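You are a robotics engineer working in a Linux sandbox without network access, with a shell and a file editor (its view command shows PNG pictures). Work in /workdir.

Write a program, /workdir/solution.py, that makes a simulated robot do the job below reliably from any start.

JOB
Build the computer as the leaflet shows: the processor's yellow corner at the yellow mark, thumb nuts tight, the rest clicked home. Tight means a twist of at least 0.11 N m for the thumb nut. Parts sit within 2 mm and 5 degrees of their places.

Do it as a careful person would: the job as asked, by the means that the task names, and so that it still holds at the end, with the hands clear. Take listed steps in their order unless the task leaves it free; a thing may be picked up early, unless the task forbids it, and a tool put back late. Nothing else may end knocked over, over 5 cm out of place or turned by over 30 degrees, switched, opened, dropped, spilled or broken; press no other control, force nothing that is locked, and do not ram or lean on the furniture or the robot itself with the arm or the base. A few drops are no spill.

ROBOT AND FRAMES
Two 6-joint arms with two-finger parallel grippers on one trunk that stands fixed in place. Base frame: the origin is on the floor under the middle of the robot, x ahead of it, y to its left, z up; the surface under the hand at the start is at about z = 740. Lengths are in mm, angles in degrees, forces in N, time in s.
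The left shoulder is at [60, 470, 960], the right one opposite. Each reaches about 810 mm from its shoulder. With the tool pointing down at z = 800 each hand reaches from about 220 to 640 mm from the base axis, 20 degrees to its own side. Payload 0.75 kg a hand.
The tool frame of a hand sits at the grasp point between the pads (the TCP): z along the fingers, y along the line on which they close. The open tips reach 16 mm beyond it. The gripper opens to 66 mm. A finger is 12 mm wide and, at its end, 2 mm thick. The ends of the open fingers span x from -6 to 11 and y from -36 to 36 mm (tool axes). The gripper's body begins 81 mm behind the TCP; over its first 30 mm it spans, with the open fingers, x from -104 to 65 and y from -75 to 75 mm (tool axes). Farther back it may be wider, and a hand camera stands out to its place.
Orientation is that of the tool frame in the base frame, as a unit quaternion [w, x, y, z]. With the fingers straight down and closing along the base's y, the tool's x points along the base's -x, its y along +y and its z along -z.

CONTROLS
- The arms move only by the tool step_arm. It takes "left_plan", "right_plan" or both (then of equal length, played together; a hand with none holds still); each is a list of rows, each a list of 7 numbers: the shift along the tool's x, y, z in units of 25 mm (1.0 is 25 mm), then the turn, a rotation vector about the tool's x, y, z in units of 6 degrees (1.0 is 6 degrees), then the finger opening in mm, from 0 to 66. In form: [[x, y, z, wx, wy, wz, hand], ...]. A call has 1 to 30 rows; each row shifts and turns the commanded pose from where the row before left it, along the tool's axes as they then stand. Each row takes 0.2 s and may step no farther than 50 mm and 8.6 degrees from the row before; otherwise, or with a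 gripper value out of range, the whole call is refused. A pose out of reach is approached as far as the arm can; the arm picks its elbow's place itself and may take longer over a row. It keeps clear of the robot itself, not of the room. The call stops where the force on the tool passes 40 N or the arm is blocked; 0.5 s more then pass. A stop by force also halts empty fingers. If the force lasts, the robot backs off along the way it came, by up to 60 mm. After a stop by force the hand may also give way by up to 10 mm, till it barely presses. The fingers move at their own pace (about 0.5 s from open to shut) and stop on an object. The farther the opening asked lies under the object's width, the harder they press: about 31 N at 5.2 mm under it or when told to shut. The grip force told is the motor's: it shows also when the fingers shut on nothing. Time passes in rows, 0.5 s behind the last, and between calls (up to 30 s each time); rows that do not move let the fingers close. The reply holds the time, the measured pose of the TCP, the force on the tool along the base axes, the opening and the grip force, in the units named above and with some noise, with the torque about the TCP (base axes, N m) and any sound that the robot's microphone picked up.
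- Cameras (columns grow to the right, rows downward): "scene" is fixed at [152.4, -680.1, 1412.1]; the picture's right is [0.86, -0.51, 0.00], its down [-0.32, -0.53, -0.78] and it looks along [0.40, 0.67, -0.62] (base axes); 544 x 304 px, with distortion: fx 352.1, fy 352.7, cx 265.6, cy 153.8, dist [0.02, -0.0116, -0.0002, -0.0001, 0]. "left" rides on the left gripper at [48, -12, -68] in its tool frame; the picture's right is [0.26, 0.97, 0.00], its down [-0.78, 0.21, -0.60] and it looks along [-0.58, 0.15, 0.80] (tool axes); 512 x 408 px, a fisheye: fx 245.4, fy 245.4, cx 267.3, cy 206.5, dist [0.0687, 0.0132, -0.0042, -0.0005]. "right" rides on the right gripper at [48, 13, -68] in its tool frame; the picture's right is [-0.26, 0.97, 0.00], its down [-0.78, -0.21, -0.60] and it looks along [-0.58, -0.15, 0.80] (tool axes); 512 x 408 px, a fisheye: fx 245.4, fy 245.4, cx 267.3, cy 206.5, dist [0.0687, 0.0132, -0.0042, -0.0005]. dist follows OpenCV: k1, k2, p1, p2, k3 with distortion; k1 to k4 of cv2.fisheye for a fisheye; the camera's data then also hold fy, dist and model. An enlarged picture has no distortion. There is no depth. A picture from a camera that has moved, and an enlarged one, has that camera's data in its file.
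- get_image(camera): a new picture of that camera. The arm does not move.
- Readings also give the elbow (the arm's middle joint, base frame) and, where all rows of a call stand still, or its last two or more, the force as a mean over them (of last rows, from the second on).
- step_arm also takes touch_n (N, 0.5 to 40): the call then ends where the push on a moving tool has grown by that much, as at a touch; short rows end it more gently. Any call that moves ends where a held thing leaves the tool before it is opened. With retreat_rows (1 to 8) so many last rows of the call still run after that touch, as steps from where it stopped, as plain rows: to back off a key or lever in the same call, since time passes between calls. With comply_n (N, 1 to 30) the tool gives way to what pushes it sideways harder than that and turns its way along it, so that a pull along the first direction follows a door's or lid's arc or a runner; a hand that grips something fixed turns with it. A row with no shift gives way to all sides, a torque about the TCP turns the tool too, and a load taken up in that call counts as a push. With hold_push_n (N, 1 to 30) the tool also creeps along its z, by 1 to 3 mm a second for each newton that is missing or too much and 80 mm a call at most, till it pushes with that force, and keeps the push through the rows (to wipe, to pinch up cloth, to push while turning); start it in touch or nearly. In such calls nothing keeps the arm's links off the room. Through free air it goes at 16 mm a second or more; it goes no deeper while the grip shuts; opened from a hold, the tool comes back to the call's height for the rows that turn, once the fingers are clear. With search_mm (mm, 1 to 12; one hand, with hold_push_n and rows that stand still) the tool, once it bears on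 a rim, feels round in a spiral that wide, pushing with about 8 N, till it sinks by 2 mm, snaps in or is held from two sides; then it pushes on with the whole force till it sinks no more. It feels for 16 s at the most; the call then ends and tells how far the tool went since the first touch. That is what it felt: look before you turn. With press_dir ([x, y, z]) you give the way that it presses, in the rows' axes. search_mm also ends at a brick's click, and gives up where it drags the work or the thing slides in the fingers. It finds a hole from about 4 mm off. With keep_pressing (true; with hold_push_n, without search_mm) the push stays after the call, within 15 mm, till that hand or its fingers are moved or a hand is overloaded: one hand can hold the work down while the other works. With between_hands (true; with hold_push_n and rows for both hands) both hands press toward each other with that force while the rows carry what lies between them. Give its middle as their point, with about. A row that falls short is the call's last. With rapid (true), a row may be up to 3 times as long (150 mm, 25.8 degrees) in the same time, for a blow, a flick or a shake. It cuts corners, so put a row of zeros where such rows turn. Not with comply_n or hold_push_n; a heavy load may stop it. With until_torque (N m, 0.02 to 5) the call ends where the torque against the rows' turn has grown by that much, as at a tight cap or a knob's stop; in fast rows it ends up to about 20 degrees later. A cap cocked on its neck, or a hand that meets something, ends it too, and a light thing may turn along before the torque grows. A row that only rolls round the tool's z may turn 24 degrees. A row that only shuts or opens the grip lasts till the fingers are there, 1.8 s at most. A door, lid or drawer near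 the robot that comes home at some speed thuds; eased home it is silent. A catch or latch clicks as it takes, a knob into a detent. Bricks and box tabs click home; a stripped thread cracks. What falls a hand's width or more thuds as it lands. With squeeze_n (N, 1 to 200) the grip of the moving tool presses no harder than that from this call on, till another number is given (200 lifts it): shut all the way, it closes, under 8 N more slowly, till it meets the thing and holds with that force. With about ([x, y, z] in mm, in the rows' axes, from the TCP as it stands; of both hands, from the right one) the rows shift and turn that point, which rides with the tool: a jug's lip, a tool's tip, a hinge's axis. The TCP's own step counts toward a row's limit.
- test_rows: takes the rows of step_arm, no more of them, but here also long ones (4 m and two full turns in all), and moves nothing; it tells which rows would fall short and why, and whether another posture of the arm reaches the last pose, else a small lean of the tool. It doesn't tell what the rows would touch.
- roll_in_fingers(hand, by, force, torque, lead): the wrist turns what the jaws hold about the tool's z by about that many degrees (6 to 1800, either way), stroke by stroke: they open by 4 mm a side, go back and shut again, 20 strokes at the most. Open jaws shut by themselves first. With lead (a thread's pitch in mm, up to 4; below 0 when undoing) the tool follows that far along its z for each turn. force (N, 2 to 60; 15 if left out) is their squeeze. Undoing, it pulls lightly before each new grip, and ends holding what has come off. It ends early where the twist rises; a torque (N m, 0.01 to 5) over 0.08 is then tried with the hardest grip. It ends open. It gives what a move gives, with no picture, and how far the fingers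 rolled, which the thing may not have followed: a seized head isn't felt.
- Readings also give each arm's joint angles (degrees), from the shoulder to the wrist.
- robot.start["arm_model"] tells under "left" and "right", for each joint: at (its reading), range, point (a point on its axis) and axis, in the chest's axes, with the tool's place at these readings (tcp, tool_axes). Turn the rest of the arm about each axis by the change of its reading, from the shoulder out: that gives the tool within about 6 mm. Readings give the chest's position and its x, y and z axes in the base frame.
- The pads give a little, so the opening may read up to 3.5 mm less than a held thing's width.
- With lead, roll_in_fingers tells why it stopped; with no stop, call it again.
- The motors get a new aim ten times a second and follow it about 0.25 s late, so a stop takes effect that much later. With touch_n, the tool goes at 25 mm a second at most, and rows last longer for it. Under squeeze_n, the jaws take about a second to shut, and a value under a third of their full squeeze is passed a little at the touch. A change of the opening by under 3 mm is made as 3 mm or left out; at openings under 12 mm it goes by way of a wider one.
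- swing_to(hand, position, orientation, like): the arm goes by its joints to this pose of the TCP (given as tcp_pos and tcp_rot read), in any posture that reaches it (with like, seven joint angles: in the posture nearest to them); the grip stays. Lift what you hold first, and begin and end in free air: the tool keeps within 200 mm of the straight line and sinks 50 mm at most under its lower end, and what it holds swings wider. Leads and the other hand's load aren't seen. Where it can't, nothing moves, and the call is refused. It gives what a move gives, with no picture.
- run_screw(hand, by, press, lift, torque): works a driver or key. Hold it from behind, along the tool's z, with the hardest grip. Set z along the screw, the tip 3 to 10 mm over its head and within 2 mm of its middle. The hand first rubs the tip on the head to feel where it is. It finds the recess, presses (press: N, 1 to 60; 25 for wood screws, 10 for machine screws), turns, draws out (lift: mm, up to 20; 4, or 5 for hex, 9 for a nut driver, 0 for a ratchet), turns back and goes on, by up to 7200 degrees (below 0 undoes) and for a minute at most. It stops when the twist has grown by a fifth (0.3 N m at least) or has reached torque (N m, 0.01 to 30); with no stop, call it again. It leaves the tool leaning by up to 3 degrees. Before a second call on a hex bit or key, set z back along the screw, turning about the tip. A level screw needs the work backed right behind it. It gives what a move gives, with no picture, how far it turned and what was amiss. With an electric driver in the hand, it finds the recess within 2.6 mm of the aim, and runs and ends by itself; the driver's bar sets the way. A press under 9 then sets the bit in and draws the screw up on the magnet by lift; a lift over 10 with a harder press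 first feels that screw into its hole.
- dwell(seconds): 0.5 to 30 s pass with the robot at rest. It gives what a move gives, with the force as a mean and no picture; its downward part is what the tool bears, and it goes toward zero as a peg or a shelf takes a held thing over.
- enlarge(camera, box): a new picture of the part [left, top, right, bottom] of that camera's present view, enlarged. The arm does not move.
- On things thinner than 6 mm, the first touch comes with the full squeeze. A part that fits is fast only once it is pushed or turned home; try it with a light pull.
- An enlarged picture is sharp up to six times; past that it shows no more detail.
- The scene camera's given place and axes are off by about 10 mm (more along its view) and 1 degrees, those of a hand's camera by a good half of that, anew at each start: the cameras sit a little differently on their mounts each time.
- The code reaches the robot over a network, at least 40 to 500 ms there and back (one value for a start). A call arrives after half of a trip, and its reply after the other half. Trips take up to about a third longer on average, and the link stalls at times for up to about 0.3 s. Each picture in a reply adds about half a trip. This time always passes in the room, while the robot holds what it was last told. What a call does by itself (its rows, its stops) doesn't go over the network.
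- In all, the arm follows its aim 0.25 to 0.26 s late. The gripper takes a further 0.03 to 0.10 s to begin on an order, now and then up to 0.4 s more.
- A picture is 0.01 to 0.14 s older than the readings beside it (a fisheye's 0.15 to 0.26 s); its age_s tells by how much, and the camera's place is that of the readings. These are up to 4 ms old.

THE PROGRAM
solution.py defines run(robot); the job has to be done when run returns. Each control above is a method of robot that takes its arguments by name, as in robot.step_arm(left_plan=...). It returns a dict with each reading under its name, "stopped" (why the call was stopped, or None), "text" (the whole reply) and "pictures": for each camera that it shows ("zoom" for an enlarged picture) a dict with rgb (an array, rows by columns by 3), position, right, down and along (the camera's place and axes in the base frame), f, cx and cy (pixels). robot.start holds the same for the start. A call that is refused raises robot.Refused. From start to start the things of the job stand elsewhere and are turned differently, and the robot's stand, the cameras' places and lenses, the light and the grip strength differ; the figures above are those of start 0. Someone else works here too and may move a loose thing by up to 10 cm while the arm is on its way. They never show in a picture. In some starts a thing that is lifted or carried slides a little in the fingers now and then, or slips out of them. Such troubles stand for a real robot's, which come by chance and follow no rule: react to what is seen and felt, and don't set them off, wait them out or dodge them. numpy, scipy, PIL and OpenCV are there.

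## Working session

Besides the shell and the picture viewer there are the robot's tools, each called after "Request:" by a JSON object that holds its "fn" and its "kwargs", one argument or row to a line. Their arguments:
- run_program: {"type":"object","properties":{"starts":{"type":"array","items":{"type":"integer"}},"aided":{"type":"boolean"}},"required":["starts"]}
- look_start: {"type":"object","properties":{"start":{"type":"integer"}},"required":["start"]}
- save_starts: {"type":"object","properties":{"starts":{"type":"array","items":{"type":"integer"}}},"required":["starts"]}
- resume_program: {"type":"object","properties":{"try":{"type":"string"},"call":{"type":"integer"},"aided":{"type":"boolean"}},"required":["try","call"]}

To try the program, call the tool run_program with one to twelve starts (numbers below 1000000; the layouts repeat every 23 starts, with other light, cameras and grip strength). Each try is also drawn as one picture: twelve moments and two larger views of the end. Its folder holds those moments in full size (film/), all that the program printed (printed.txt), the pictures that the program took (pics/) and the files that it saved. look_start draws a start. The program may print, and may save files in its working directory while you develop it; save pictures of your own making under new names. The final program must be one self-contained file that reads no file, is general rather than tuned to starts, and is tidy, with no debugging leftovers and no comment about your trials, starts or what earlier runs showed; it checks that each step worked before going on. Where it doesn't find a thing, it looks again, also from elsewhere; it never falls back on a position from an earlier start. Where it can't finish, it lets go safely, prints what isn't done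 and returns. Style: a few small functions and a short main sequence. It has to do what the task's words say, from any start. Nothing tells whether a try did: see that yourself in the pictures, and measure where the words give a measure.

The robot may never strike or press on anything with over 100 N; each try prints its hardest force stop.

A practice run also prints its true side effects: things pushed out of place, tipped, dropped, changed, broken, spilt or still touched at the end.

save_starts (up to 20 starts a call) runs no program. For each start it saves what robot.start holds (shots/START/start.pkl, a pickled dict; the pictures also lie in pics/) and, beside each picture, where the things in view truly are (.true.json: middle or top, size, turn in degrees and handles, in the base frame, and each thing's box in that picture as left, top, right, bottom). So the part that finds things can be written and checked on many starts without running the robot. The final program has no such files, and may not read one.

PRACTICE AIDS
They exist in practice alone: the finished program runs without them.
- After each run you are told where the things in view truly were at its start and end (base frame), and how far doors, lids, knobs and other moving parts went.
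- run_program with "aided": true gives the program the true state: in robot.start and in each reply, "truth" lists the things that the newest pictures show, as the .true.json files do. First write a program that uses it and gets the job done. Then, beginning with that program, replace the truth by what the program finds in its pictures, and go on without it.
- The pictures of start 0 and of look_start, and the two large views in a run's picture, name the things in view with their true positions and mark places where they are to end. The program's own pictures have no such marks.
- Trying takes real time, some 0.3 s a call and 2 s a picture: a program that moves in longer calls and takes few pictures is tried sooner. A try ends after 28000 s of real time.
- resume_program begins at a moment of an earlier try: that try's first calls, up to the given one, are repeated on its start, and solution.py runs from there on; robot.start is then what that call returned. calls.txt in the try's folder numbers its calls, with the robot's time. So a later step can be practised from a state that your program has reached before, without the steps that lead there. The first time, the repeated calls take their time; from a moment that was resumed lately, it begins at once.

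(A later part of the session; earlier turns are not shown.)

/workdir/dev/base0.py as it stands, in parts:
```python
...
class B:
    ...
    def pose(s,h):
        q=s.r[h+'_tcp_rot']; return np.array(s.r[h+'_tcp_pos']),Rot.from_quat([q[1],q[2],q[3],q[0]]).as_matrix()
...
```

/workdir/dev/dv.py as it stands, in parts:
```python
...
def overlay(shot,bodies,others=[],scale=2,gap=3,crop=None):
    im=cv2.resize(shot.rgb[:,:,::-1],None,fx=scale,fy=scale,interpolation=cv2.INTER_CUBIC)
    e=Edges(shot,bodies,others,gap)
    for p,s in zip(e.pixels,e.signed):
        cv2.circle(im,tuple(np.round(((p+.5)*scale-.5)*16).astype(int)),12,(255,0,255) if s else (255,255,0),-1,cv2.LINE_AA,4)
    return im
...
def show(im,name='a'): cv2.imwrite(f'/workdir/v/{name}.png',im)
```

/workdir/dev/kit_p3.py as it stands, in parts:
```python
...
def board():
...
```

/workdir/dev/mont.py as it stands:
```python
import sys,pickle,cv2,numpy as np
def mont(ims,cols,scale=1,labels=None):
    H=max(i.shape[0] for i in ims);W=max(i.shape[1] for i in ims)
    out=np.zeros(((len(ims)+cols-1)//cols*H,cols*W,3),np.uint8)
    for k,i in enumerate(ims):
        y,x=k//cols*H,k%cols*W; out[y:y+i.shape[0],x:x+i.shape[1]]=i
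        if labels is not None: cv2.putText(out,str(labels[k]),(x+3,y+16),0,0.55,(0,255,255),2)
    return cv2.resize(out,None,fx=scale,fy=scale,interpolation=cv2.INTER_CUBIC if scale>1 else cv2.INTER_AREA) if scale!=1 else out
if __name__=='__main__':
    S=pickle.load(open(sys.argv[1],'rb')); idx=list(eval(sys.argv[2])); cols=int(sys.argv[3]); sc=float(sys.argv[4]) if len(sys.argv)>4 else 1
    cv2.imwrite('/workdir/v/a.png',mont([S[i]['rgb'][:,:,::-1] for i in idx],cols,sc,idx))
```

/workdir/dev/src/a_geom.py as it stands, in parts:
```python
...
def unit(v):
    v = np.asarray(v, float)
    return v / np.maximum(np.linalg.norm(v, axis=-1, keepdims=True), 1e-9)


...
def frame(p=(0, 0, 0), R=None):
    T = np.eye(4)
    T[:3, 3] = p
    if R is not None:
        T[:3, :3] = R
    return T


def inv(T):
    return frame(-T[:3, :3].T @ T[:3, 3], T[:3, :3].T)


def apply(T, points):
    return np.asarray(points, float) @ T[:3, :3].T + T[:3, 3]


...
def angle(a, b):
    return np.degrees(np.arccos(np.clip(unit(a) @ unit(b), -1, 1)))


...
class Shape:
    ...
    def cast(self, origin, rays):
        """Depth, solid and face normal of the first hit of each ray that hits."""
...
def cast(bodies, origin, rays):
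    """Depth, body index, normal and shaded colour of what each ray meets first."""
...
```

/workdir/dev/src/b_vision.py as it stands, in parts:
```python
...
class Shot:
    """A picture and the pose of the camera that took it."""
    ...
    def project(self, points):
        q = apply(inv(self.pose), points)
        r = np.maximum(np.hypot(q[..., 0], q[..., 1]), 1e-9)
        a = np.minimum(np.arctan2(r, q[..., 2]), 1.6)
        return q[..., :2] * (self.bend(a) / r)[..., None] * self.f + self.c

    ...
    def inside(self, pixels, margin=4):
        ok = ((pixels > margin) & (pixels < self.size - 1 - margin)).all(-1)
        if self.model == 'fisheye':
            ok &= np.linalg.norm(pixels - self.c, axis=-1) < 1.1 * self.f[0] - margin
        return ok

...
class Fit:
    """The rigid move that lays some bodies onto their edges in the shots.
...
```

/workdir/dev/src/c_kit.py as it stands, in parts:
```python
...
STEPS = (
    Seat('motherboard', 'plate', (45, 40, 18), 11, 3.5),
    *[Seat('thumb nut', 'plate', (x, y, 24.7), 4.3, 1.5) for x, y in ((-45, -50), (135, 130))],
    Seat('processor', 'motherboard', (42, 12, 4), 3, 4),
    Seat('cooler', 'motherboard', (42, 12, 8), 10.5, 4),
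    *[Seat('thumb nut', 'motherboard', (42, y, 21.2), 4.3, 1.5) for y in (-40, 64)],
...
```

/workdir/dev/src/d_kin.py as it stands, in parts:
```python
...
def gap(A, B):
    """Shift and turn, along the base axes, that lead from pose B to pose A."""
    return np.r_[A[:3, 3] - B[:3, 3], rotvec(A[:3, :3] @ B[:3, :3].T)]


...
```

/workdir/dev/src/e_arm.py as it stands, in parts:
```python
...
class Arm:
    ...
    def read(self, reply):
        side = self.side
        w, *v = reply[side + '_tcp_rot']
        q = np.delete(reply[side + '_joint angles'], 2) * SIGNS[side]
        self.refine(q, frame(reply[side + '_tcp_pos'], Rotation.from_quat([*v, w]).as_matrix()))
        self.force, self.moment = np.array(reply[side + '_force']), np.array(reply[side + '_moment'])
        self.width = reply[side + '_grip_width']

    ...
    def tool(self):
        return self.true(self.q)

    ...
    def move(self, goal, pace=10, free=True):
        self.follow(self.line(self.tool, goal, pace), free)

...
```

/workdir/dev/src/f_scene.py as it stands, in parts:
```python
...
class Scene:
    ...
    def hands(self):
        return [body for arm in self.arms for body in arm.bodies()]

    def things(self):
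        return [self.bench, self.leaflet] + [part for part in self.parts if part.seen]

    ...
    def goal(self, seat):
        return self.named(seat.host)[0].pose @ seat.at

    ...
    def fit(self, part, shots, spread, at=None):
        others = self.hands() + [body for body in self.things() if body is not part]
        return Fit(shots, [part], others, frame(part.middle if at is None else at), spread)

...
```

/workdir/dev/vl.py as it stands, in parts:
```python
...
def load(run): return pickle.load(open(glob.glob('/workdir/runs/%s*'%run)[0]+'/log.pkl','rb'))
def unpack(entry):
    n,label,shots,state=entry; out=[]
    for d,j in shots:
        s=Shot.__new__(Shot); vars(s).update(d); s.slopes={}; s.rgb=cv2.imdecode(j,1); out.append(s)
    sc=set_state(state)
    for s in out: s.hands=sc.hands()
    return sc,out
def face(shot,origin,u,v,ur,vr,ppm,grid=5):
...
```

View /workdir/v/a.png

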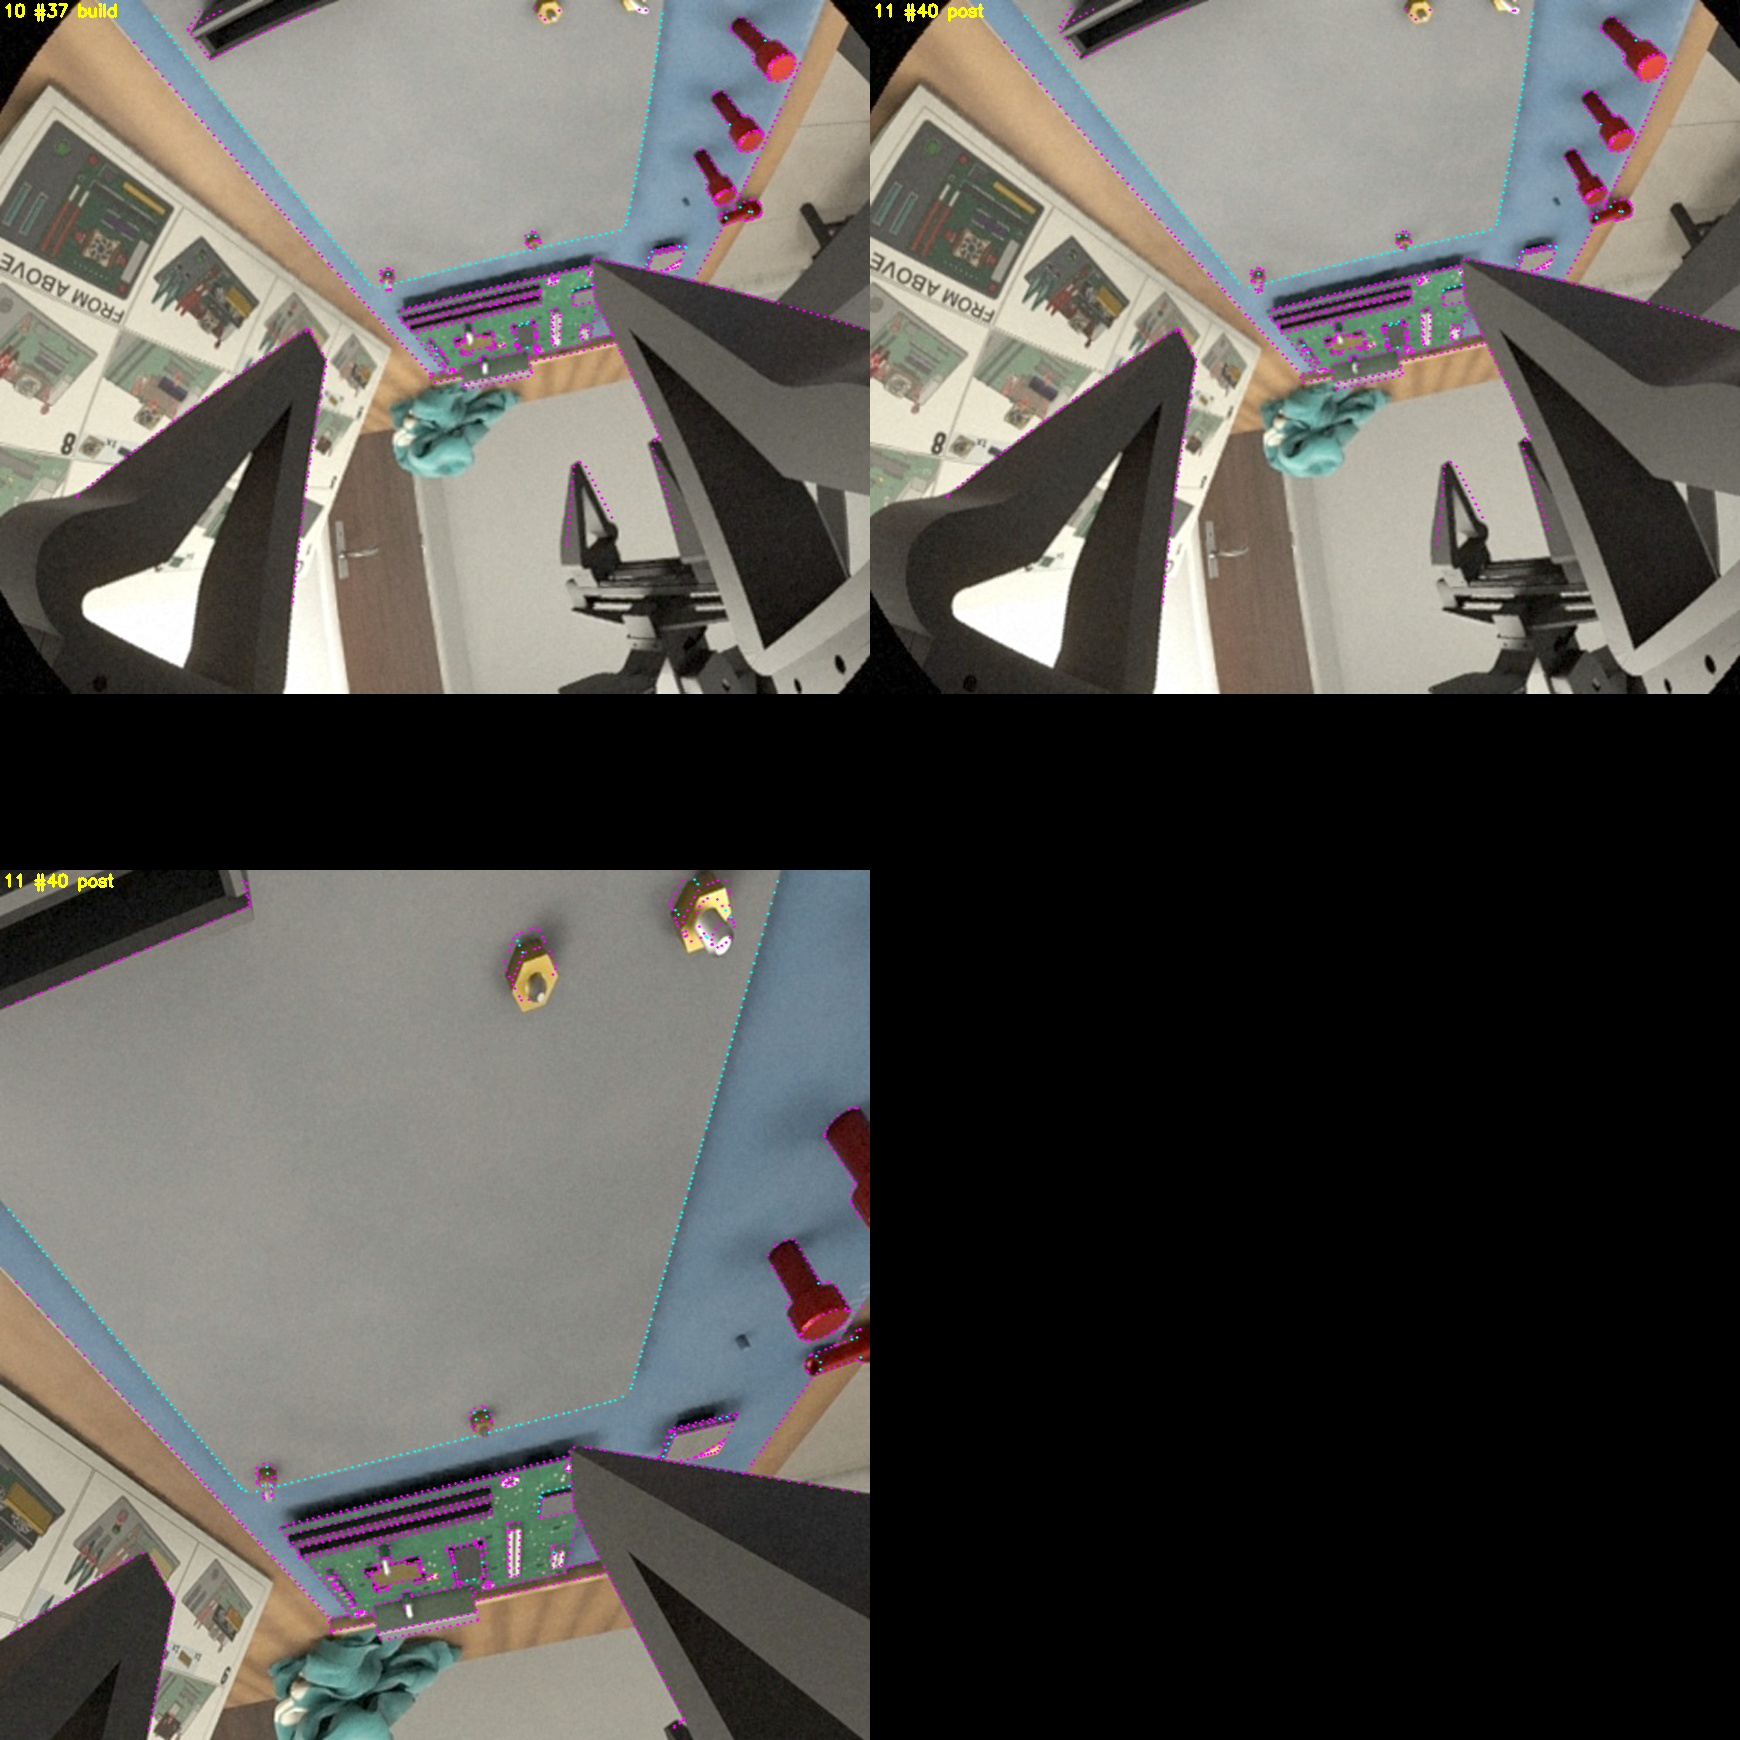

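```bash
cd /workdir/runs; grep -n "" 041_start48/say.txt | sed -n '/DRAG 47/,/TROUBLE the right/p' | cut -c1-170; for s in 47 50 51 63; do echo == $s; grep -A32 -m1 strokes 041_start$s/say.txt | grep -v spot | cut -c1-170 | awk 'NR==1 || NR>9' | head -16; done; cat 041_start48/printed.txt
```

```text
131:[604 751s] DRAG 47.12 7.61 2.34 [-36.  46.   0.] 6.0 1 [110.   -92.    26.04]
132:[610 768s] at grasp True [ 0.14  1.01  0.45 -0.2   0.19  0.1 ]
133:[611 769s] gripped 15.6 [ 0.62  1.03  0.37 -0.16  0.12  0.15] [-3.7 -2.3  3.2]
134:[612 770s] haul [-26.71  55.2   -0.25   0.06  -0.06   6.14] [-0.47  1.05  0.  ] [ 0.2 -2.6 -1.6] 15.6
135:[613 771s] haul [-26.79  55.    -0.38   0.08  -0.04   6.1 ] [-0.97  2.09  0.  ] [ 1.4 -1.9 -1.3] 15.6
136:[614 773s] haul [-26.65  54.82  -0.53   0.14  -0.16   6.24] [-1.45  3.12  0.  ] [-2.7 -6.8 -0.6] 15.6
137:[615 774s] haul [-26.64  54.62  -0.65   0.1   -0.14   6.28] [-1.94  4.16  0.  ] [-2.5 -8.1 -0.3] 15.6
138:[616 775s] haul [-26.68  54.36  -0.69   0.07  -0.12   6.24] [-2.45  5.18  0.  ] [ 0.  -7.6  0.2] 15.6
139:[617 776s] haul [-26.84  54.13  -0.65   0.11   0.25   6.14] [-3.    6.19  0.  ] [-1.8 -8.7  1.4] 15.6
140:[618 777s] haul [-26.77  53.97  -0.88   0.07   0.27   6.15] [-3.54  7.2   0.  ] [ -0.9 -12.2   2. ] 15.6
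141:[619 778s] haul [-26.64  53.82  -1.09   0.13   0.23   6.09] [-4.08  8.21  0.  ] [  0.3 -14.6   1.5] 15.6
142:[620 780s] haul [-26.83  53.54  -1.17   0.03   0.13   5.98] [-4.65  9.21  0.  ] [  5.4 -12.6   2. ] 15.6
143:[621 781s] haul [-26.64  53.32  -1.28   0.08  -0.1    5.81] [-5.21 10.19  0.  ] [  2.5 -15.4   0.8] 15.6
144:   #622 step_arm: stops so far: 1 | stopped in row 2 (right hand): the arm was blocked; the commanded pose is now the measured one
145:[622 782s] TROUBLE the right arm stopped: stopped in row 2 (right hand): the arm was blocked; the commanded pose is now the measured one
== 47
[238 317s] strokes right 182 0.0
[266 451s] 1575 [-1.87  1.32  0.15] [1.19 0.98 0.38] [ 0.15 -0.02  0.05] [-1.1 -2.   0. ] 16.5
[268 464s] 1750 [-0.49  1.8  -0.5 ] [ 0.06  1.03 -0.11] [-0.1   0.05  0.04] [ 1.7  1.9 -0.5] 16.5
[270 477s] 1925 [-1.88  2.   -0.04] [1.   1.07 0.29] [0.08 0.05 0.06] [-0.1 -0.6 -0.2] 16.2
[272 491s] 2100 [-1.25  1.61 -0.21] [0.93 1.08 0.62] [0.06 0.06 0.09] [ 1.1  1.2 -0.1] 16.2
[274 504s] 2275 [-1.13  0.27 -0.09] [-0.57  0.87  0.7 ] [ 0.02 -0.07  0.09] [ 1.9  2.  -0.5] 16.2
   #276 step_arm: stopped in row 17 (right hand): the held thing left the tool; the commanded pose is now the measured one
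[276 515s] TROUBLE the right arm stopped: stopped in row 17 (right hand): the held thing left the tool; the commanded pose is now the measured one
[285 525s] study 0.84 [-54.59  -9.03  40.13] [ 0.01 -0.    1.  ] -7.04
[292 536s] study 0.46 [-55.91 -12.54  45.09] [0.02 0.02 1.  ] -9.82
[297 547s] study 0.48 [-56.14 -10.73  40.24] [0.02 0.   1.  ] -7.86
[304 562s] study 0.72 [-54.39 -11.2   39.3 ] [-0.    0.01  1.  ] -11.98
[304 562s] INSTALL thumb nut right 0.11 [ -0.    -2.8   45.5  127.28 127.28   0.  ] 0.0 11.686746113832747
[308 571s] build 0.69 [ 2.85  3.82  0.   -0.   -0.   -0.47] [-8.86 40.15 -0.   -0.   -0.01  0.19]
[317 585s] pick look 0.6 [ 0.3   0.95  0.41 -0.01  0.13  2.34]
[321 589s] pick look 0.59 [ 0.01  0.08  0.68  0.03 -0.03 -0.02]
== 50
[448 471s] strokes right 182 0.0
[478 601s] 1575 [-2.56  1.5  -0.6 ] [2.18 1.04 0.25] [-0.05  0.08  0.07] [-1.1  0.1  1.7] 16.2
[480 614s] 1750 [-1.99  0.64  0.35] [2.02 1.06 0.65] [-0.19  0.13  0.05] [0.6 1.7 0.2] 16.3
[482 627s] 1925 [-1.89  1.99 -0.49] [ 1.24  1.44 -0.01] [ 0.04 -0.05  0.09] [-1.6 -2.8 -2.1] 16.5
[484 640s] 2100 [-2.08  1.35 -0.34] [1.28 1.35 0.22] [ 0.05 -0.06  0.05] [-2.4 -3.2  0.1] 16.3
[486 653s] 2275 [-2.6   1.59  0.11] [-1.51  1.13  0.5 ] [-0.1   0.06  0.18] [ 4.5  3.8 -0.4] 16.5
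   #488 step_arm: stopped in row 19 (right hand): the held thing left the tool; the commanded pose is now the measured one
[488 665s] TROUBLE the right arm stopped: stopped in row 19 (right hand): the held thing left the tool; the commanded pose is now the measured one
[497 674s] study 0.81 [-55.55  -9.21  40.94] [ 0.01 -0.01  1.  ] 4.89
[504 685s] study 0.51 [-55.93 -11.45  45.29] [ 0.02 -0.01  1.  ] 9.88
[509 694s] study 0.41 [-55.99  -9.33  41.24] [0.03 0.   1.  ] 16.74
[514 705s] study 0.71 [-53.93  -9.85  40.13] [0.01 0.01 1.  ] 23.25
[514 705s] INSTALL thumb nut right 0.11 [  0.72   0.72  46.63 -65.31 157.68   5.71] 10.0 19.742685566807417
[518 715s] build 0.71 [ 3.19  3.8   0.   -0.   -0.   -0.27] [-8.33 40.5   0.01 -0.   -0.01  0.51]
[526 723s] pick look 0.77 [ 0.65  0.09  2.07 -0.13 -0.06  4.78]
[530 727s] pick look 0.65 [-0.18 -0.48  1.26 -0.19  0.04  1.53]
== 51
[760 784s] strokes right 182 0.0
[786 912s] 1575 [-1.26  0.19 -1.61] [ 1.33 -0.02 -0.97] [-0.18  0.12  0.05] [1.1 0.  4.3] 16.5
[788 925s] 1750 [-1.3  -0.39 -1.22] [ 1.1  -0.14 -0.44] [0.05 0.08 0.04] [-0.6 -0.7  1.1] 16.5
[790 938s] 1925 [-0.3  -0.95 -1.53] [ 0.36  0.11 -0.92] [-0.06  0.15  0.07] [1.4 0.9 2.4] 16.3
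[792 951s] 2100 [-0.25 -0.99 -1.48] [ 0.46 -0.26 -0.83] [-0.1   0.15  0.03] [2.2 0.  2.9] 16.3
[794 964s] 2275 [ 0.16 -0.78 -1.67] [-1.81 -0.3  -0.96] [ 0.09 -0.05  0.21] [3.6 2.5 1. ] 16.5
   #796 step_arm: stopped in row 29 (right hand): the held thing left the tool; the commanded pose is now the measured one
[796 978s] TROUBLE the right arm stopped: stopped in row 29 (right hand): the held thing left the tool; the commanded pose is now the measured one
[805 986s] study 0.82 [-32.96 -27.29  42.58] [0. 0. 1.] 1.31
[810 995s] study 0.76 [-32.54 -27.26  41.5 ] [ 0. -0.  1.] -5.41
[810 995s] strokes right 182 0.0
[823 1026s] 175 [-0.67  0.87  1.9 ] [-0.44 -0.46  0.44] [-0.03 -0.1   0.15] [ 1.7  2.8 -0.9] 16.3
[825 1039s] 350 [-0.45 -0.78  0.65] [ 0.   -0.49  1.27] [ 0.03 -0.06  0.12] [ 2.2  3.4 -0.5] 16.3
[827 1052s] 525 [-0.18  0.5   1.08] [ 0.11 -0.6   1.43] [-0.06 -0.01  0.09] [4.3 3.6 0.1] 16.3
[829 1065s] 700 [-0.81  0.1  -0.43] [-1.09  0.09  0.58] [0.18 0.07 0.08] [4.3 2.6 0.1] 16.1
[831 1079s] 875 [-0.59  0.55  0.42] [-1.18  0.14  0.89] [ 0.01 -0.04  0.1 ] [ 3.2  3.3 -0.7] 16.5
== 63
[448 663s] strokes right 182 0.0
[475 806s] 1575 [-0.02 -1.27  0.2 ] [0.01 0.75 0.4 ] [-0.02  0.14  0.03] [0.8 1.8 4. ] 16.3
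[477 819s] 1750 [ 1.11 -1.08 -0.08] [-1.04  0.65  0.31] [-0.1   0.14  0.04] [2.  0.2 5. ] 16.5
[479 834s] 1925 [ 0.9  -1.87  0.02] [-0.51  0.72  0.06] [0.02 0.04 0.06] [1.9 0.8 3.8] 16.3
[481 847s] 2100 [ 0.04 -1.98  0.52] [-0.13  0.85  0.56] [ 0.17 -0.11  0.06] [ 0.9  0.  -0.3] 16.2
[483 861s] 2275 [ 0.2  -1.89 -1.56] [-2.62  0.62 -0.9 ] [0.   0.03 0.22] [4.7 0.1 3.6] 16.5
[485 875s] 2450 [ 2.05 -1.7  -1.49] [-3.32  0.44 -0.14] [-0.03  0.    0.23] [4.  0.5 2.7] 16.3
[493 884s] screwed True True (np.float64(0.09525162036491289), np.float64(-0.14178321525769988), np.float64(0.2192794626186017))
[493 884s] STEP 1 True wall 625 cpu 92
[494 887s] checkpoint s1
[500 897s] study 0.71 [-206.85  100.78    0.28] [0.91 0.35 0.21] 21.07
[507 911s] study 0.69 [-207.    100.92   -0.52] [0.91 0.36 0.18] 21.53
[507 911s] INSTALL thumb nut right 1.05 [ -8.44   0.    42.96   0.   110.     0.  ] 70.0 9.730817147933472
[511 920s] build 0.69 [-0.25 -0.42  0.   -0.    0.    0.11] [-28.96 -14.95   0.05  -0.    -0.02  -4.23]
[519 931s] pick look 0.78 [ 0.49 -0.05 -0.33  0.08  0.55 -0.17]
[523 937s] pick look 0.73 [-0.26 -0.06 -0.14 -0.05  0.03 -0.03]
Trouble: the motherboard does not go into its place.
Trouble: the motherboard slipped out of the fingers.
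Trouble: the right arm stopped: stopped in row 2 (right hand): the arm was blocked; the commanded pose is now the measured one.
```

```bash
cd /workdir/dev; cat lib.py | head -20; cat > t45.py <<'E'
exec(open('/workdir/dev/vl.py').read())
# board vs plate, free camera, at the inspections
for run in ['041_start47','041_start48','041_start50','041_start51','041_start63','041_start76','040_start121','040_start98','040_start75','040_start144']:
    L=load(run)
    ix=[i for i,e in enumerate(L) if e[1].startswith('inspect')][:2]
    for i in [ix[0]-2,ix[0]-1]+ix:
        sc,shots=unpack(L[i]); plate,board=sc.parts[:2]
        arm=min(sc.arms,key=lambda a:np.linalg.norm((a.tool@a.eye)[:3,3]-shots[0].pose[:3,3]))
        others=sc.hands()+[b for b in sc.things() if b is not plate]
        f=Fit(shots,[plate],others,frame(arm.tool[:3,3]),np.array([1.5,1.5,1,.2,.2,.3]))
        for s in shots: s.pose=inv(f.move)@s.pose
        board.pose=inv(f.move)@board.pose
        g=sc.fit(board,shots,np.array([1.5,1.5,1,.5,.5,.5]))
        print(run,L[i][1],arm.side,'%.2f %d'%(f.score,f.count),f.change,gap(g.move@board.pose,sc.goal(STEPS[0])))
E
python t45.py
```

```text
# loads the solution's modules for offline work
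import glob,pickle,sys,time,os,json
for f in sorted(glob.glob('/workdir/dev/src/*.py')): exec(compile(open(f).read(),f,'exec'),globals())
sys.path.insert(0,'/workdir/dev')
from mont import mont
np.set_printoptions(precision=2,suppress=True,linewidth=200)
_t=open('/workdir/dev/dv.py').read(); exec(_t[_t.index('def overlay'):])
class Fake:
    def __init__(s,n): s.start=pickle.load(open(f'/workdir/shots/{n}/start.pkl','rb'))
OFF={2:(50,0),9:(50,0),19:(50,0),5:(0,-50),16:(0,-50),21:(0,-50),7:(50,-50),8:(0,50),18:(0,50),17:(0,-100),22:(0,100)}
041_start47 held 0.60 right 0.81 273 [-0.25 -0.04 -0.1   0.02 -0.08 -0.02] [ 0.69  1.1   0.36  0.84  0.43 -0.35]
041_start47 held 0.62 left 0.97 103 [-0.14  0.09 -0.02 -0.02 -0.03 -0.03] [ 0.17  0.03 -0.   -0.2  -0.35 -0.09]
041_start47 inspect 0.59 right 0.81 270 [-0.24  0.   -0.07  0.01 -0.07 -0.01] [ 0.55  1.37  0.32  0.75  0.42 -0.4 ]
041_start47 inspect 0.70 left 0.82 162 [ 0.27 -0.1   0.26  0.03  0.08 -0.04] [ 0.19  0.43 -0.55 -0.28 -0.44 -0.21]
041_start48 held 0.65 right 0.63 242 [ 0.03  0.03 -0.12 -0.   -0.03  0.03] [ 0.41  0.16  0.79  0.45  0.3  -0.29]
041_start48 held 0.81 left 0.97 86 [-0.22 -0.04 -0.08 -0.   -0.01  0.03] [ 0.72 -0.13  0.33 -0.23 -0.09  0.02]
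041_start48 inspect 0.64 right 0.62 246 [-0.16 -0.01  0.11 -0.02 -0.02  0.03] [-0.52  2.    0.59  0.08  0.08 -0.06]
041_start48 inspect 0.84 left 0.96 454 [-0.32 -0.02 -0.08 -0.   -0.12  0.05] [-0.18  0.94  0.33 -0.24 -0.02 -0.02]
041_start50 held 0.56 right 0.79 267 [-0.1  -0.05  0.25  0.   -0.02 -0.04] [ 0.45  0.92  0.22  0.75  0.56 -0.4 ]
041_start50 held 0.77 left 0.95 84 [-0.75 -0.08 -0.41 -0.07  0.1   0.18] [ 1.36  0.1   0.9   0.02 -0.09 -0.4 ]
041_start50 inspect 0.58 right 0.78 266 [-0.13  0.01  0.15 -0.01 -0.03 -0.02] [ 0.14  1.35  0.    0.55  0.37 -0.45]
041_start50 inspect 0.79 left 0.86 295 [-0.16  0.05  0.05  0.02 -0.11 -0.03] [ 0.59  0.33  0.31 -0.26  0.08 -0.23]
041_start51 held 0.59 right 0.85 262 [-0.28 -0.   -0.06 -0.01 -0.07  0.07] [-0.07  1.5   0.51  0.8   0.49 -0.51]
041_start51 held 0.82 left 0.97 49 [-0.19  0.03  0.05  0.    0.01  0.03] [-0.17  0.43  0.6  -0.1   0.12 -0.06]
041_start51 inspect 0.60 right 0.85 264 [-0.19 -0.02 -0.04 -0.01 -0.05  0.07] [-0.09  1.77  0.18  0.77  0.42 -0.47]
041_start51 inspect 0.81 left 0.96 337 [-0.25  0.13 -0.14 -0.02 -0.07  0.03] [ 0.06  0.52  0.73 -0.06  0.05 -0.16]
041_start63 held 0.59 right 0.82 279 [-0.2  -0.06 -0.03  0.01 -0.06 -0.02] [ 0.63  1.1   0.16  0.81  0.47 -0.37]
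041_start63 held 0.71 left 0.82 123 [-0.26  0.86  0.21  0.03  0.05 -0.17] [ 0.19  0.23 -0.09  0.11  0.01  0.  ]
041_start63 inspect 0.61 right 0.83 282 [-0.22 -0.04  0.03  0.01 -0.05 -0.03] [ 0.61  1.13  0.11  0.73  0.36 -0.39]
041_start63 inspect 0.63 left 0.87 134 [-0.34  0.31  0.01 -0.    0.02 -0.09] [ 0.38  0.07 -0.21 -0.2  -0.33 -0.2 ]
041_start76 held 0.67 right 0.71 335 [ 0.25 -0.17 -0.31  0.01 -0.02  0.07] [-0.82 -0.2   2.36 -0.18 -1.07 -0.07]
041_start76 held 0.81 left 0.96 53 [-0.07 -0.9  -0.01 -0.01  0.   -0.03] [-1.07  0.89  1.14 -0.53 -0.49 -0.05]
041_start76 inspect 0.70 right 0.71 363 [-0.04 -0.27 -0.04  0.06 -0.04 -0.01] [-1.24  0.09  0.69  0.04 -0.3   0.12]
041_start76 inspect 0.84 left 0.95 367 [ 0.09 -0.19  0.18  0.04  0.16  0.07] [-0.77  1.23  0.49 -0.17  0.07 -0.09]
040_start121 held 0.76 left 0.85 79 [-0.23  0.28 -0.05  0.02 -0.   -0.02] [ 0.26 -0.05  0.17 -0.17  0.05 -0.27]
040_start121 watch 0.63 right 0.84 285 [-0.33  0.07 -0.34  0.02 -0.08 -0.12] [ 0.74  1.07  0.53  0.91  0.55 -0.35]
040_start121 inspect 0.67 right 0.85 277 [-0.31  0.1  -0.29  0.01 -0.07 -0.1 ] [ 0.44  1.21  0.56  0.73  0.36 -0.44]
040_start121 inspect 0.83 left 0.94 204 [ 0.31 -0.05  0.1   0.01  0.05 -0.06] [ 0.12  0.37 -0.17 -0.37 -0.07 -0.31]
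040_start98 held 0.83 left 0.83 123 [-0.22  0.16 -0.18 -0.02 -0.02 -0.03] [-0.37  0.7  -0.14 -0.15 -0.39 -0.46]
040_start98 watch 0.67 right 0.80 274 [-0.29  0.12 -0.47  0.02 -0.09 -0.11] [ 0.11  1.64  0.42  0.79  0.41 -0.71]
040_start98 inspect 0.65 right 0.84 284 [-0.4   0.16 -0.41  0.   -0.1  -0.09] [-0.06  0.79  0.63  0.71 -0.06 -0.56]
040_start98 inspect 0.80 left 0.90 272 [-0.39  0.1   0.16  0.03  0.08  0.07] [ 0.14  0.75 -0.09 -0.36 -0.24 -0.59]
040_start75 held 0.77 left 1.00 33 [-0.01 -4.51 -0.63 -0.05 -0.02  0.12] [-0.35  6.72 -0.15  0.02 -0.05 -0.07]
040_start75 watch 0.63 right 0.76 265 [-0.22  0.07 -0.2   0.01 -0.1   0.04] [ 0.39  1.3   0.1   0.96  0.53 -0.18]
040_start75 inspect 0.63 right 0.81 264 [-0.31  0.09 -0.31  0.02 -0.1   0.04] [ 0.45  1.19  0.26  0.9   0.43 -0.23]
040_start75 inspect 0.84 left 0.88 160 [ 0.37 -0.05  0.08  0.04  0.01 -0.05] [-0.4   0.25 -0.22 -0.42 -0.24  0.06]
040_start144 held 0.76 left 0.81 68 [ 0.15  1.48 -0.04  0.06  0.02 -0.04] [-0.84  0.1   0.33 -0.23 -0.09 -0.27]
040_start144 watch 0.63 right 0.85 276 [-0.36  0.19 -0.4  -0.   -0.1  -0.08] [-0.15  1.17  0.32  0.72  0.35 -0.44]
040_start144 inspect 0.64 right 0.85 269 [-0.36  0.11 -0.35  0.01 -0.08 -0.1 ] [-0.65  1.74  0.32  0.71  0.37 -0.36]
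040_start144 inspect 0.84 left 0.95 201 [ 0.37 -0.05  0.08  0.04  0.03 -0.1 ] [-1.34  0.87 -0.2  -0.38 -0.2  -0.15]
```

```bash
cd /workdir/dev; cat > t46.py <<'E'
exec(open('/workdir/dev/vl.py').read())
L=load('041_start51')
i=[i for i,e in enumerate(L) if e[1].startswith('inspect')][0]
sc,shots=unpack(L[i]); plate,board=sc.parts[:2]; arm=sc.arms[1]
board.pose=sc.goal(STEPS[0])
f=Fit(shots,[plate],sc.hands()+[b for b in sc.things() if b is not plate],frame(arm.tool[:3,3]),np.array([1.5,1.5,1,.2,.2,.3]))
for s in shots: s.pose=inv(f.move)@s.pose
print(shots[0].pose[:3,3],shots[1].f,shots[1].size,f.score)
s=shots[1]; s.rgb=(255*(s.rgb/255.)**.7).astype(np.uint8)
show(overlay(s,[plate,board]+sc.hands(),[],1800/max(s.size),3))
E
rm -f /workdir/v/a.png; python t46.py; cat ba.py | head -80
```

```text
[  46.02 -147.19  210.66] [354.6 354.6] [512 512] 0.855007614190308
exec(open('/workdir/dev/dv.py').read())
import re
from scipy.spatial import cKDTree
class Model:
        s.path=path; s.text=open(path).read(); s.vals=[]; s.where=[]
        def sub(m):
            s.vals.append(float(m.group(1))); pre=s.text[:m.start()]
            s.where.append(re.findall(r'def (\w+)',pre)[-1]); return f'VAL[{len(s.vals)-1}]'
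        s.code=compile(re.sub(r'\b_\((-?[\d.]+)\)',sub,s.text),path,'exec'); s.v=np.array(s.vals); s.v0=s.v.copy(); s.sig=np.zeros(len(s.v))
    def env(s,v):
        g=dict(globals()); g['VAL']=v; exec(s.code,g); return g
    def build(s,names):
        global Solid
        s.shape={n:Shape(s.env(s.v)[n]()) for n in names}; s.d={}; s.idx={}; s.tree={}
        real=Solid
        class Solid:
            def __init__(q,points,*a,**k): q.points=np.asarray(points,float)
        for n in names:
            sh=s.shape[n]; base=np.vstack([x.points for x in sh.solids]); off=np.cumsum([0]+[len(x.points) for x in sh.solids])
            D=np.zeros((len(base),3,len(s.v)))
            for k in range(len(s.v)):
                if s.where[k]==n or s.where[k]+'_' in n:
                    v=s.v.copy(); v[k]+=.01; D[:,:,k]=(np.vstack([x.points for x in s.env(v)[n]()])-base)/.01
            rows=[]
            for k,so in enumerate(sh.solids):
                for a,b,f,g in so.edges if so.weight else ():
                    L=np.linalg.norm(so.points[b]-so.points[a])
                    if L>.4:
                        m=max(1,int(L/max(1.,L/150))); rows+=[(off[k]+a,off[k]+b,(i+.5)/m) for i in range(m)]
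            s.d[n]=D; s.idx[n]=np.array(rows); s.tree[n]=cKDTree(sh.samples[:,:3])
        Solid=real
    def write(s,path=None):
        it=iter(s.v); t=re.sub(r'\b_\((-?[\d.]+)\)',lambda m:'_(%.2f)'%next(it),s.text); open(path or s.path,'w').write(t)
    def report(s,names):
        it=iter(zip(s.v,s.sig)); t=re.sub(r'\b_\((-?[\d.]+)\)',lambda m:(lambda v,e:'%.2f%s'%(v,'?' if e>.25 else ''))(*next(it)),s.text)
        for n in names: print(re.search(r'def %s\(.*?(?=\ndef |\Z)'%n,t,re.S).group(0).rstrip())
def ba_step(M,groups,reach,blur,psig=3.,free=None):
    # group: dict(shots, pose, prior, sig, bodies=[(name,pose)], others=[(name,pose)])
    n=len(M.v); H=np.eye(n)/psig**2; g=-(M.v-M.v0)/psig**2; keep=[]
    if free is not None:
        for k in range(n):
            if M.where[k] not in free: H[k,k]=1e8; g[k]=0
    for G in groups:
        Js=[];off=[];W=[]
        for sh in G['shots']:
            sh.pose=G['pose']; allb=[Body(M.shape[a],p) for a,p in G['bodies']]; oth=[Body(M.shape[a],p) for a,p in G.get('others',[])]
            e=Edges(sh,allb,oth,5)
            if len(e.points)<3: continue
            o,st=e.measure(reach,blur); Jc=-np.einsum('ni,nij->nj',e.across,e.motion(G['pose']))
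            Jx=np.einsum('ni,nij->nj',e.across,e.motion(frame())[:,:,:3]); Jp=np.zeros((len(o),n))
            for a,p in G['bodies']:
                dist,i=M.tree[a].query(apply(inv(p),e.points)); m=dist<1e-4
                if m.any():
                    ix=M.idx[a][i[m]]; t=ix[:,2,None,None]; D=M.d[a][ix[:,0].astype(int)]*(1-t)+M.d[a][ix[:,1].astype(int)]*t
                    Jp[m]=np.einsum('nk,nkp->np',Jx[m]@p[:3,:3],D)
            Js.append(np.hstack([Jc,Jp])); off.append(o); W.append(e.weight*st); sh.slopes={}
        if not Js: continue
        keep.append((G,np.vstack(Js).astype(np.float32),np.concatenate(off),np.concatenate(W)))
    dp=np.zeros(n); dc=[np.zeros(6) for _ in keep]
    for scale in np.geomspace(reach*.7,reach*.25,4):
        Ht,gt=H.copy(),g.copy(); back=[]
        for (G,J,o,W),c in zip(keep,dc):
            w=W/(1+((o-J@np.r_[c,dp])/scale)**2)**2; A=(J.T@(J*w[:,None].astype(np.float32))).astype(float); b=J.T@(w*o)
            P=np.diag(np.array(G['sig'],float)**-2); A[:6,:6]+=P; b[:6]-=P@untwist(inv(G['prior'])@G['pose'])
            Ai=np.linalg.inv(A[:6,:6]); Ht+=A[6:,6:]-A[6:,:6]@Ai@A[:6,6:]; gt+=b[6:]-A[6:,:6]@Ai@b[:6]; back.append((Ai,A[:6,6:],b[:6]))
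        dp=np.linalg.solve(Ht,gt); dc=[Ai@(b-B_@dp) for Ai,B_,b in back]
    M.v+=dp; M.sig=np.sqrt(np.abs(np.diag(np.linalg.inv(Ht))))
    for (G,J,o,W),c in zip(keep,dc):
        G['pose']=G['pose']@twist(c); r=o-J@np.r_[c,dp]; G['score']=float((W*(abs(r)<1.3)).sum()/W.sum())
        for sh in G['shots']: sh.pose=G['pose']
    return np.abs(dp).max(),np.mean([G['score'] for G,*_ in keep])
def tcp(state,h):
    q=state[h+'_tcp_rot']; return frame(state[h+'_tcp_pos'],Rotation.from_quat([*q[1:],q[0]]).as_matrix())
NOM={'left':twist([47.7,-12.2,-68.2,-31.1,-24.05,72.35]),'right':twist([47.7,12.7,-68.3,-25.72,-33.42,100.78])}
MIR=np.diag([1.,-1,1,1])
def fingers(w,T=np.eye(4)): return [('finger',T@frame((0,w/2,0))),('finger_m',T@frame((0,-w/2,0)))]
KIT=frame((500,-20,748))
HOME=[('mat',(0,0,0)),('board',(50,290,12)),('cpu',(-115,210,10)),('cooler',(-115,330,0)),('nut',(-120,135,0)),('nut',(-120,83,0)),('nut',(-120,31,0)),('fan',(-120,-90,0)),('sink',(-135,-185,0)),
 ('memory',(90,-195,2)),('memory',(90,-240,2)),('graphics',(-20,-317.5,2)),('sound',(-85,-321,2)),('drive',(110,-300,0)),('drive',(110,-360,0)),('button',(-140,-290,0))]
```

View /workdir/v/a.png

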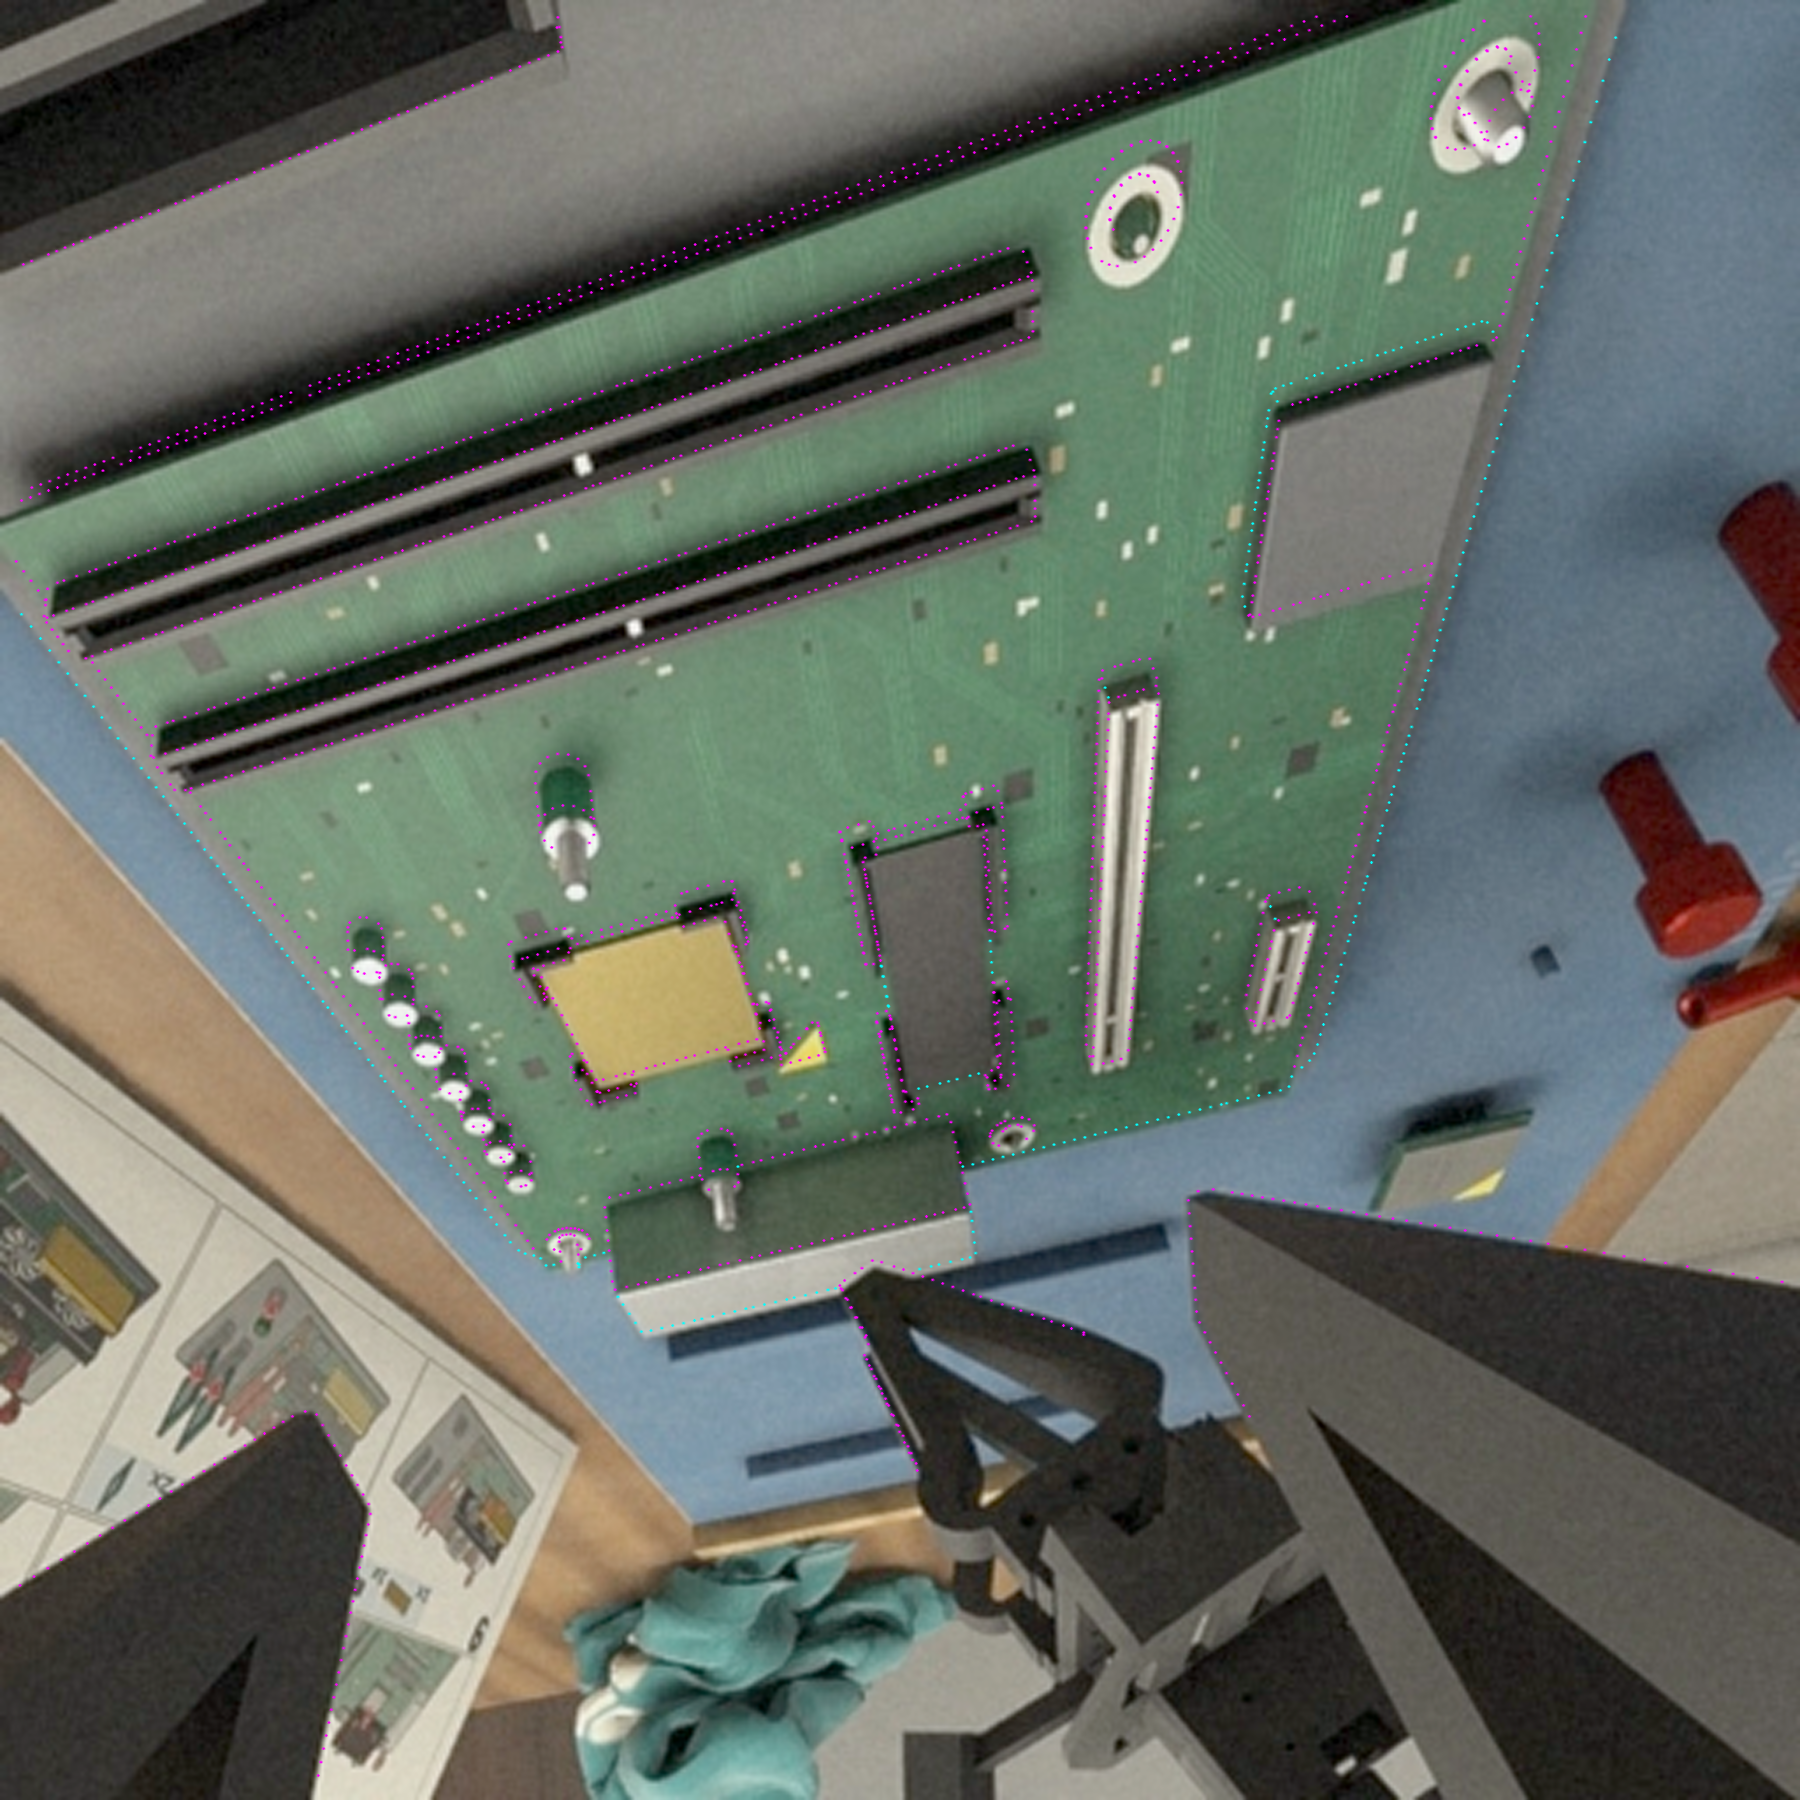

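```bash
cd /workdir/dev; cat > t47.py <<'E'
exec(open('/workdir/dev/vl.py').read())
# best-resolution views of a point of a host
def views(host,p,runs,n=8,sep=12):
    out=[]
    for run in runs:
        L=load(run)
        for i,e in enumerate(L):
            for k,(d,j) in enumerate(e[2]):
                s=Shot.__new__(Shot); vars(s).update(d)
                arms,parts,_=pickle.loads(e[3]); T=parts[host]['pose']; P=apply(T,p)
                if s.inside(s.project(P),40): out.append((s.f[0]/np.linalg.norm(P-s.pose[:3,3]),run,i,k,unit(P-s.pose[:3,3])))
    out.sort(key=lambda o:-o[0]); keep=[]
    for o in out:
        if all(angle(o[4],q[4])>sep for q in keep):
            sc,shots=unpack(load(o[1])[o[2]]); s=shots[o[3]]; P=apply(sc.parts[host].pose,p)
            d=cast(sc.things()+sc.hands(),s.pose[:3,3],o[4][None])[0][0]
            if d>np.linalg.norm(P-s.pose[:3,3])-6: keep.append((*o,s,sc))
        if len(keep)==n: break
    return keep
if __name__=='__main__':
    runs=[os.path.basename(os.path.dirname(f)) for f in sorted(glob.glob('/workdir/runs/0[34]*/log.pkl')) if os.path.basename(os.path.dirname(f))>='040']
    host,p=eval(sys.argv[1]); p=np.array(p,float); R=float(sys.argv[2])
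    ims=[];lab=[]
    for o in views(host,p,runs,9):
        s,sc=o[5:]; T=sc.parts[host].pose
        ims.append(face(s,apply(T,[0,0,p[2]]),T[:3,0],T[:3,1],(p[0]-R,p[0]+R),(p[1]-R,p[1]+R),280/R,5)); lab.append('%s %d %.1f %s'%(o[1][4:],o[2],o[0],(o[4]@T[:3,:3]).round(2)))
    show(mont(ims,3,1,lab))
E
rm -f /workdir/v/a.png; time python t47.py '0,(62,-92,32)' 16
```

```text
real	0m1.649s
user	0m1.726s
sys	0m0.140s
```

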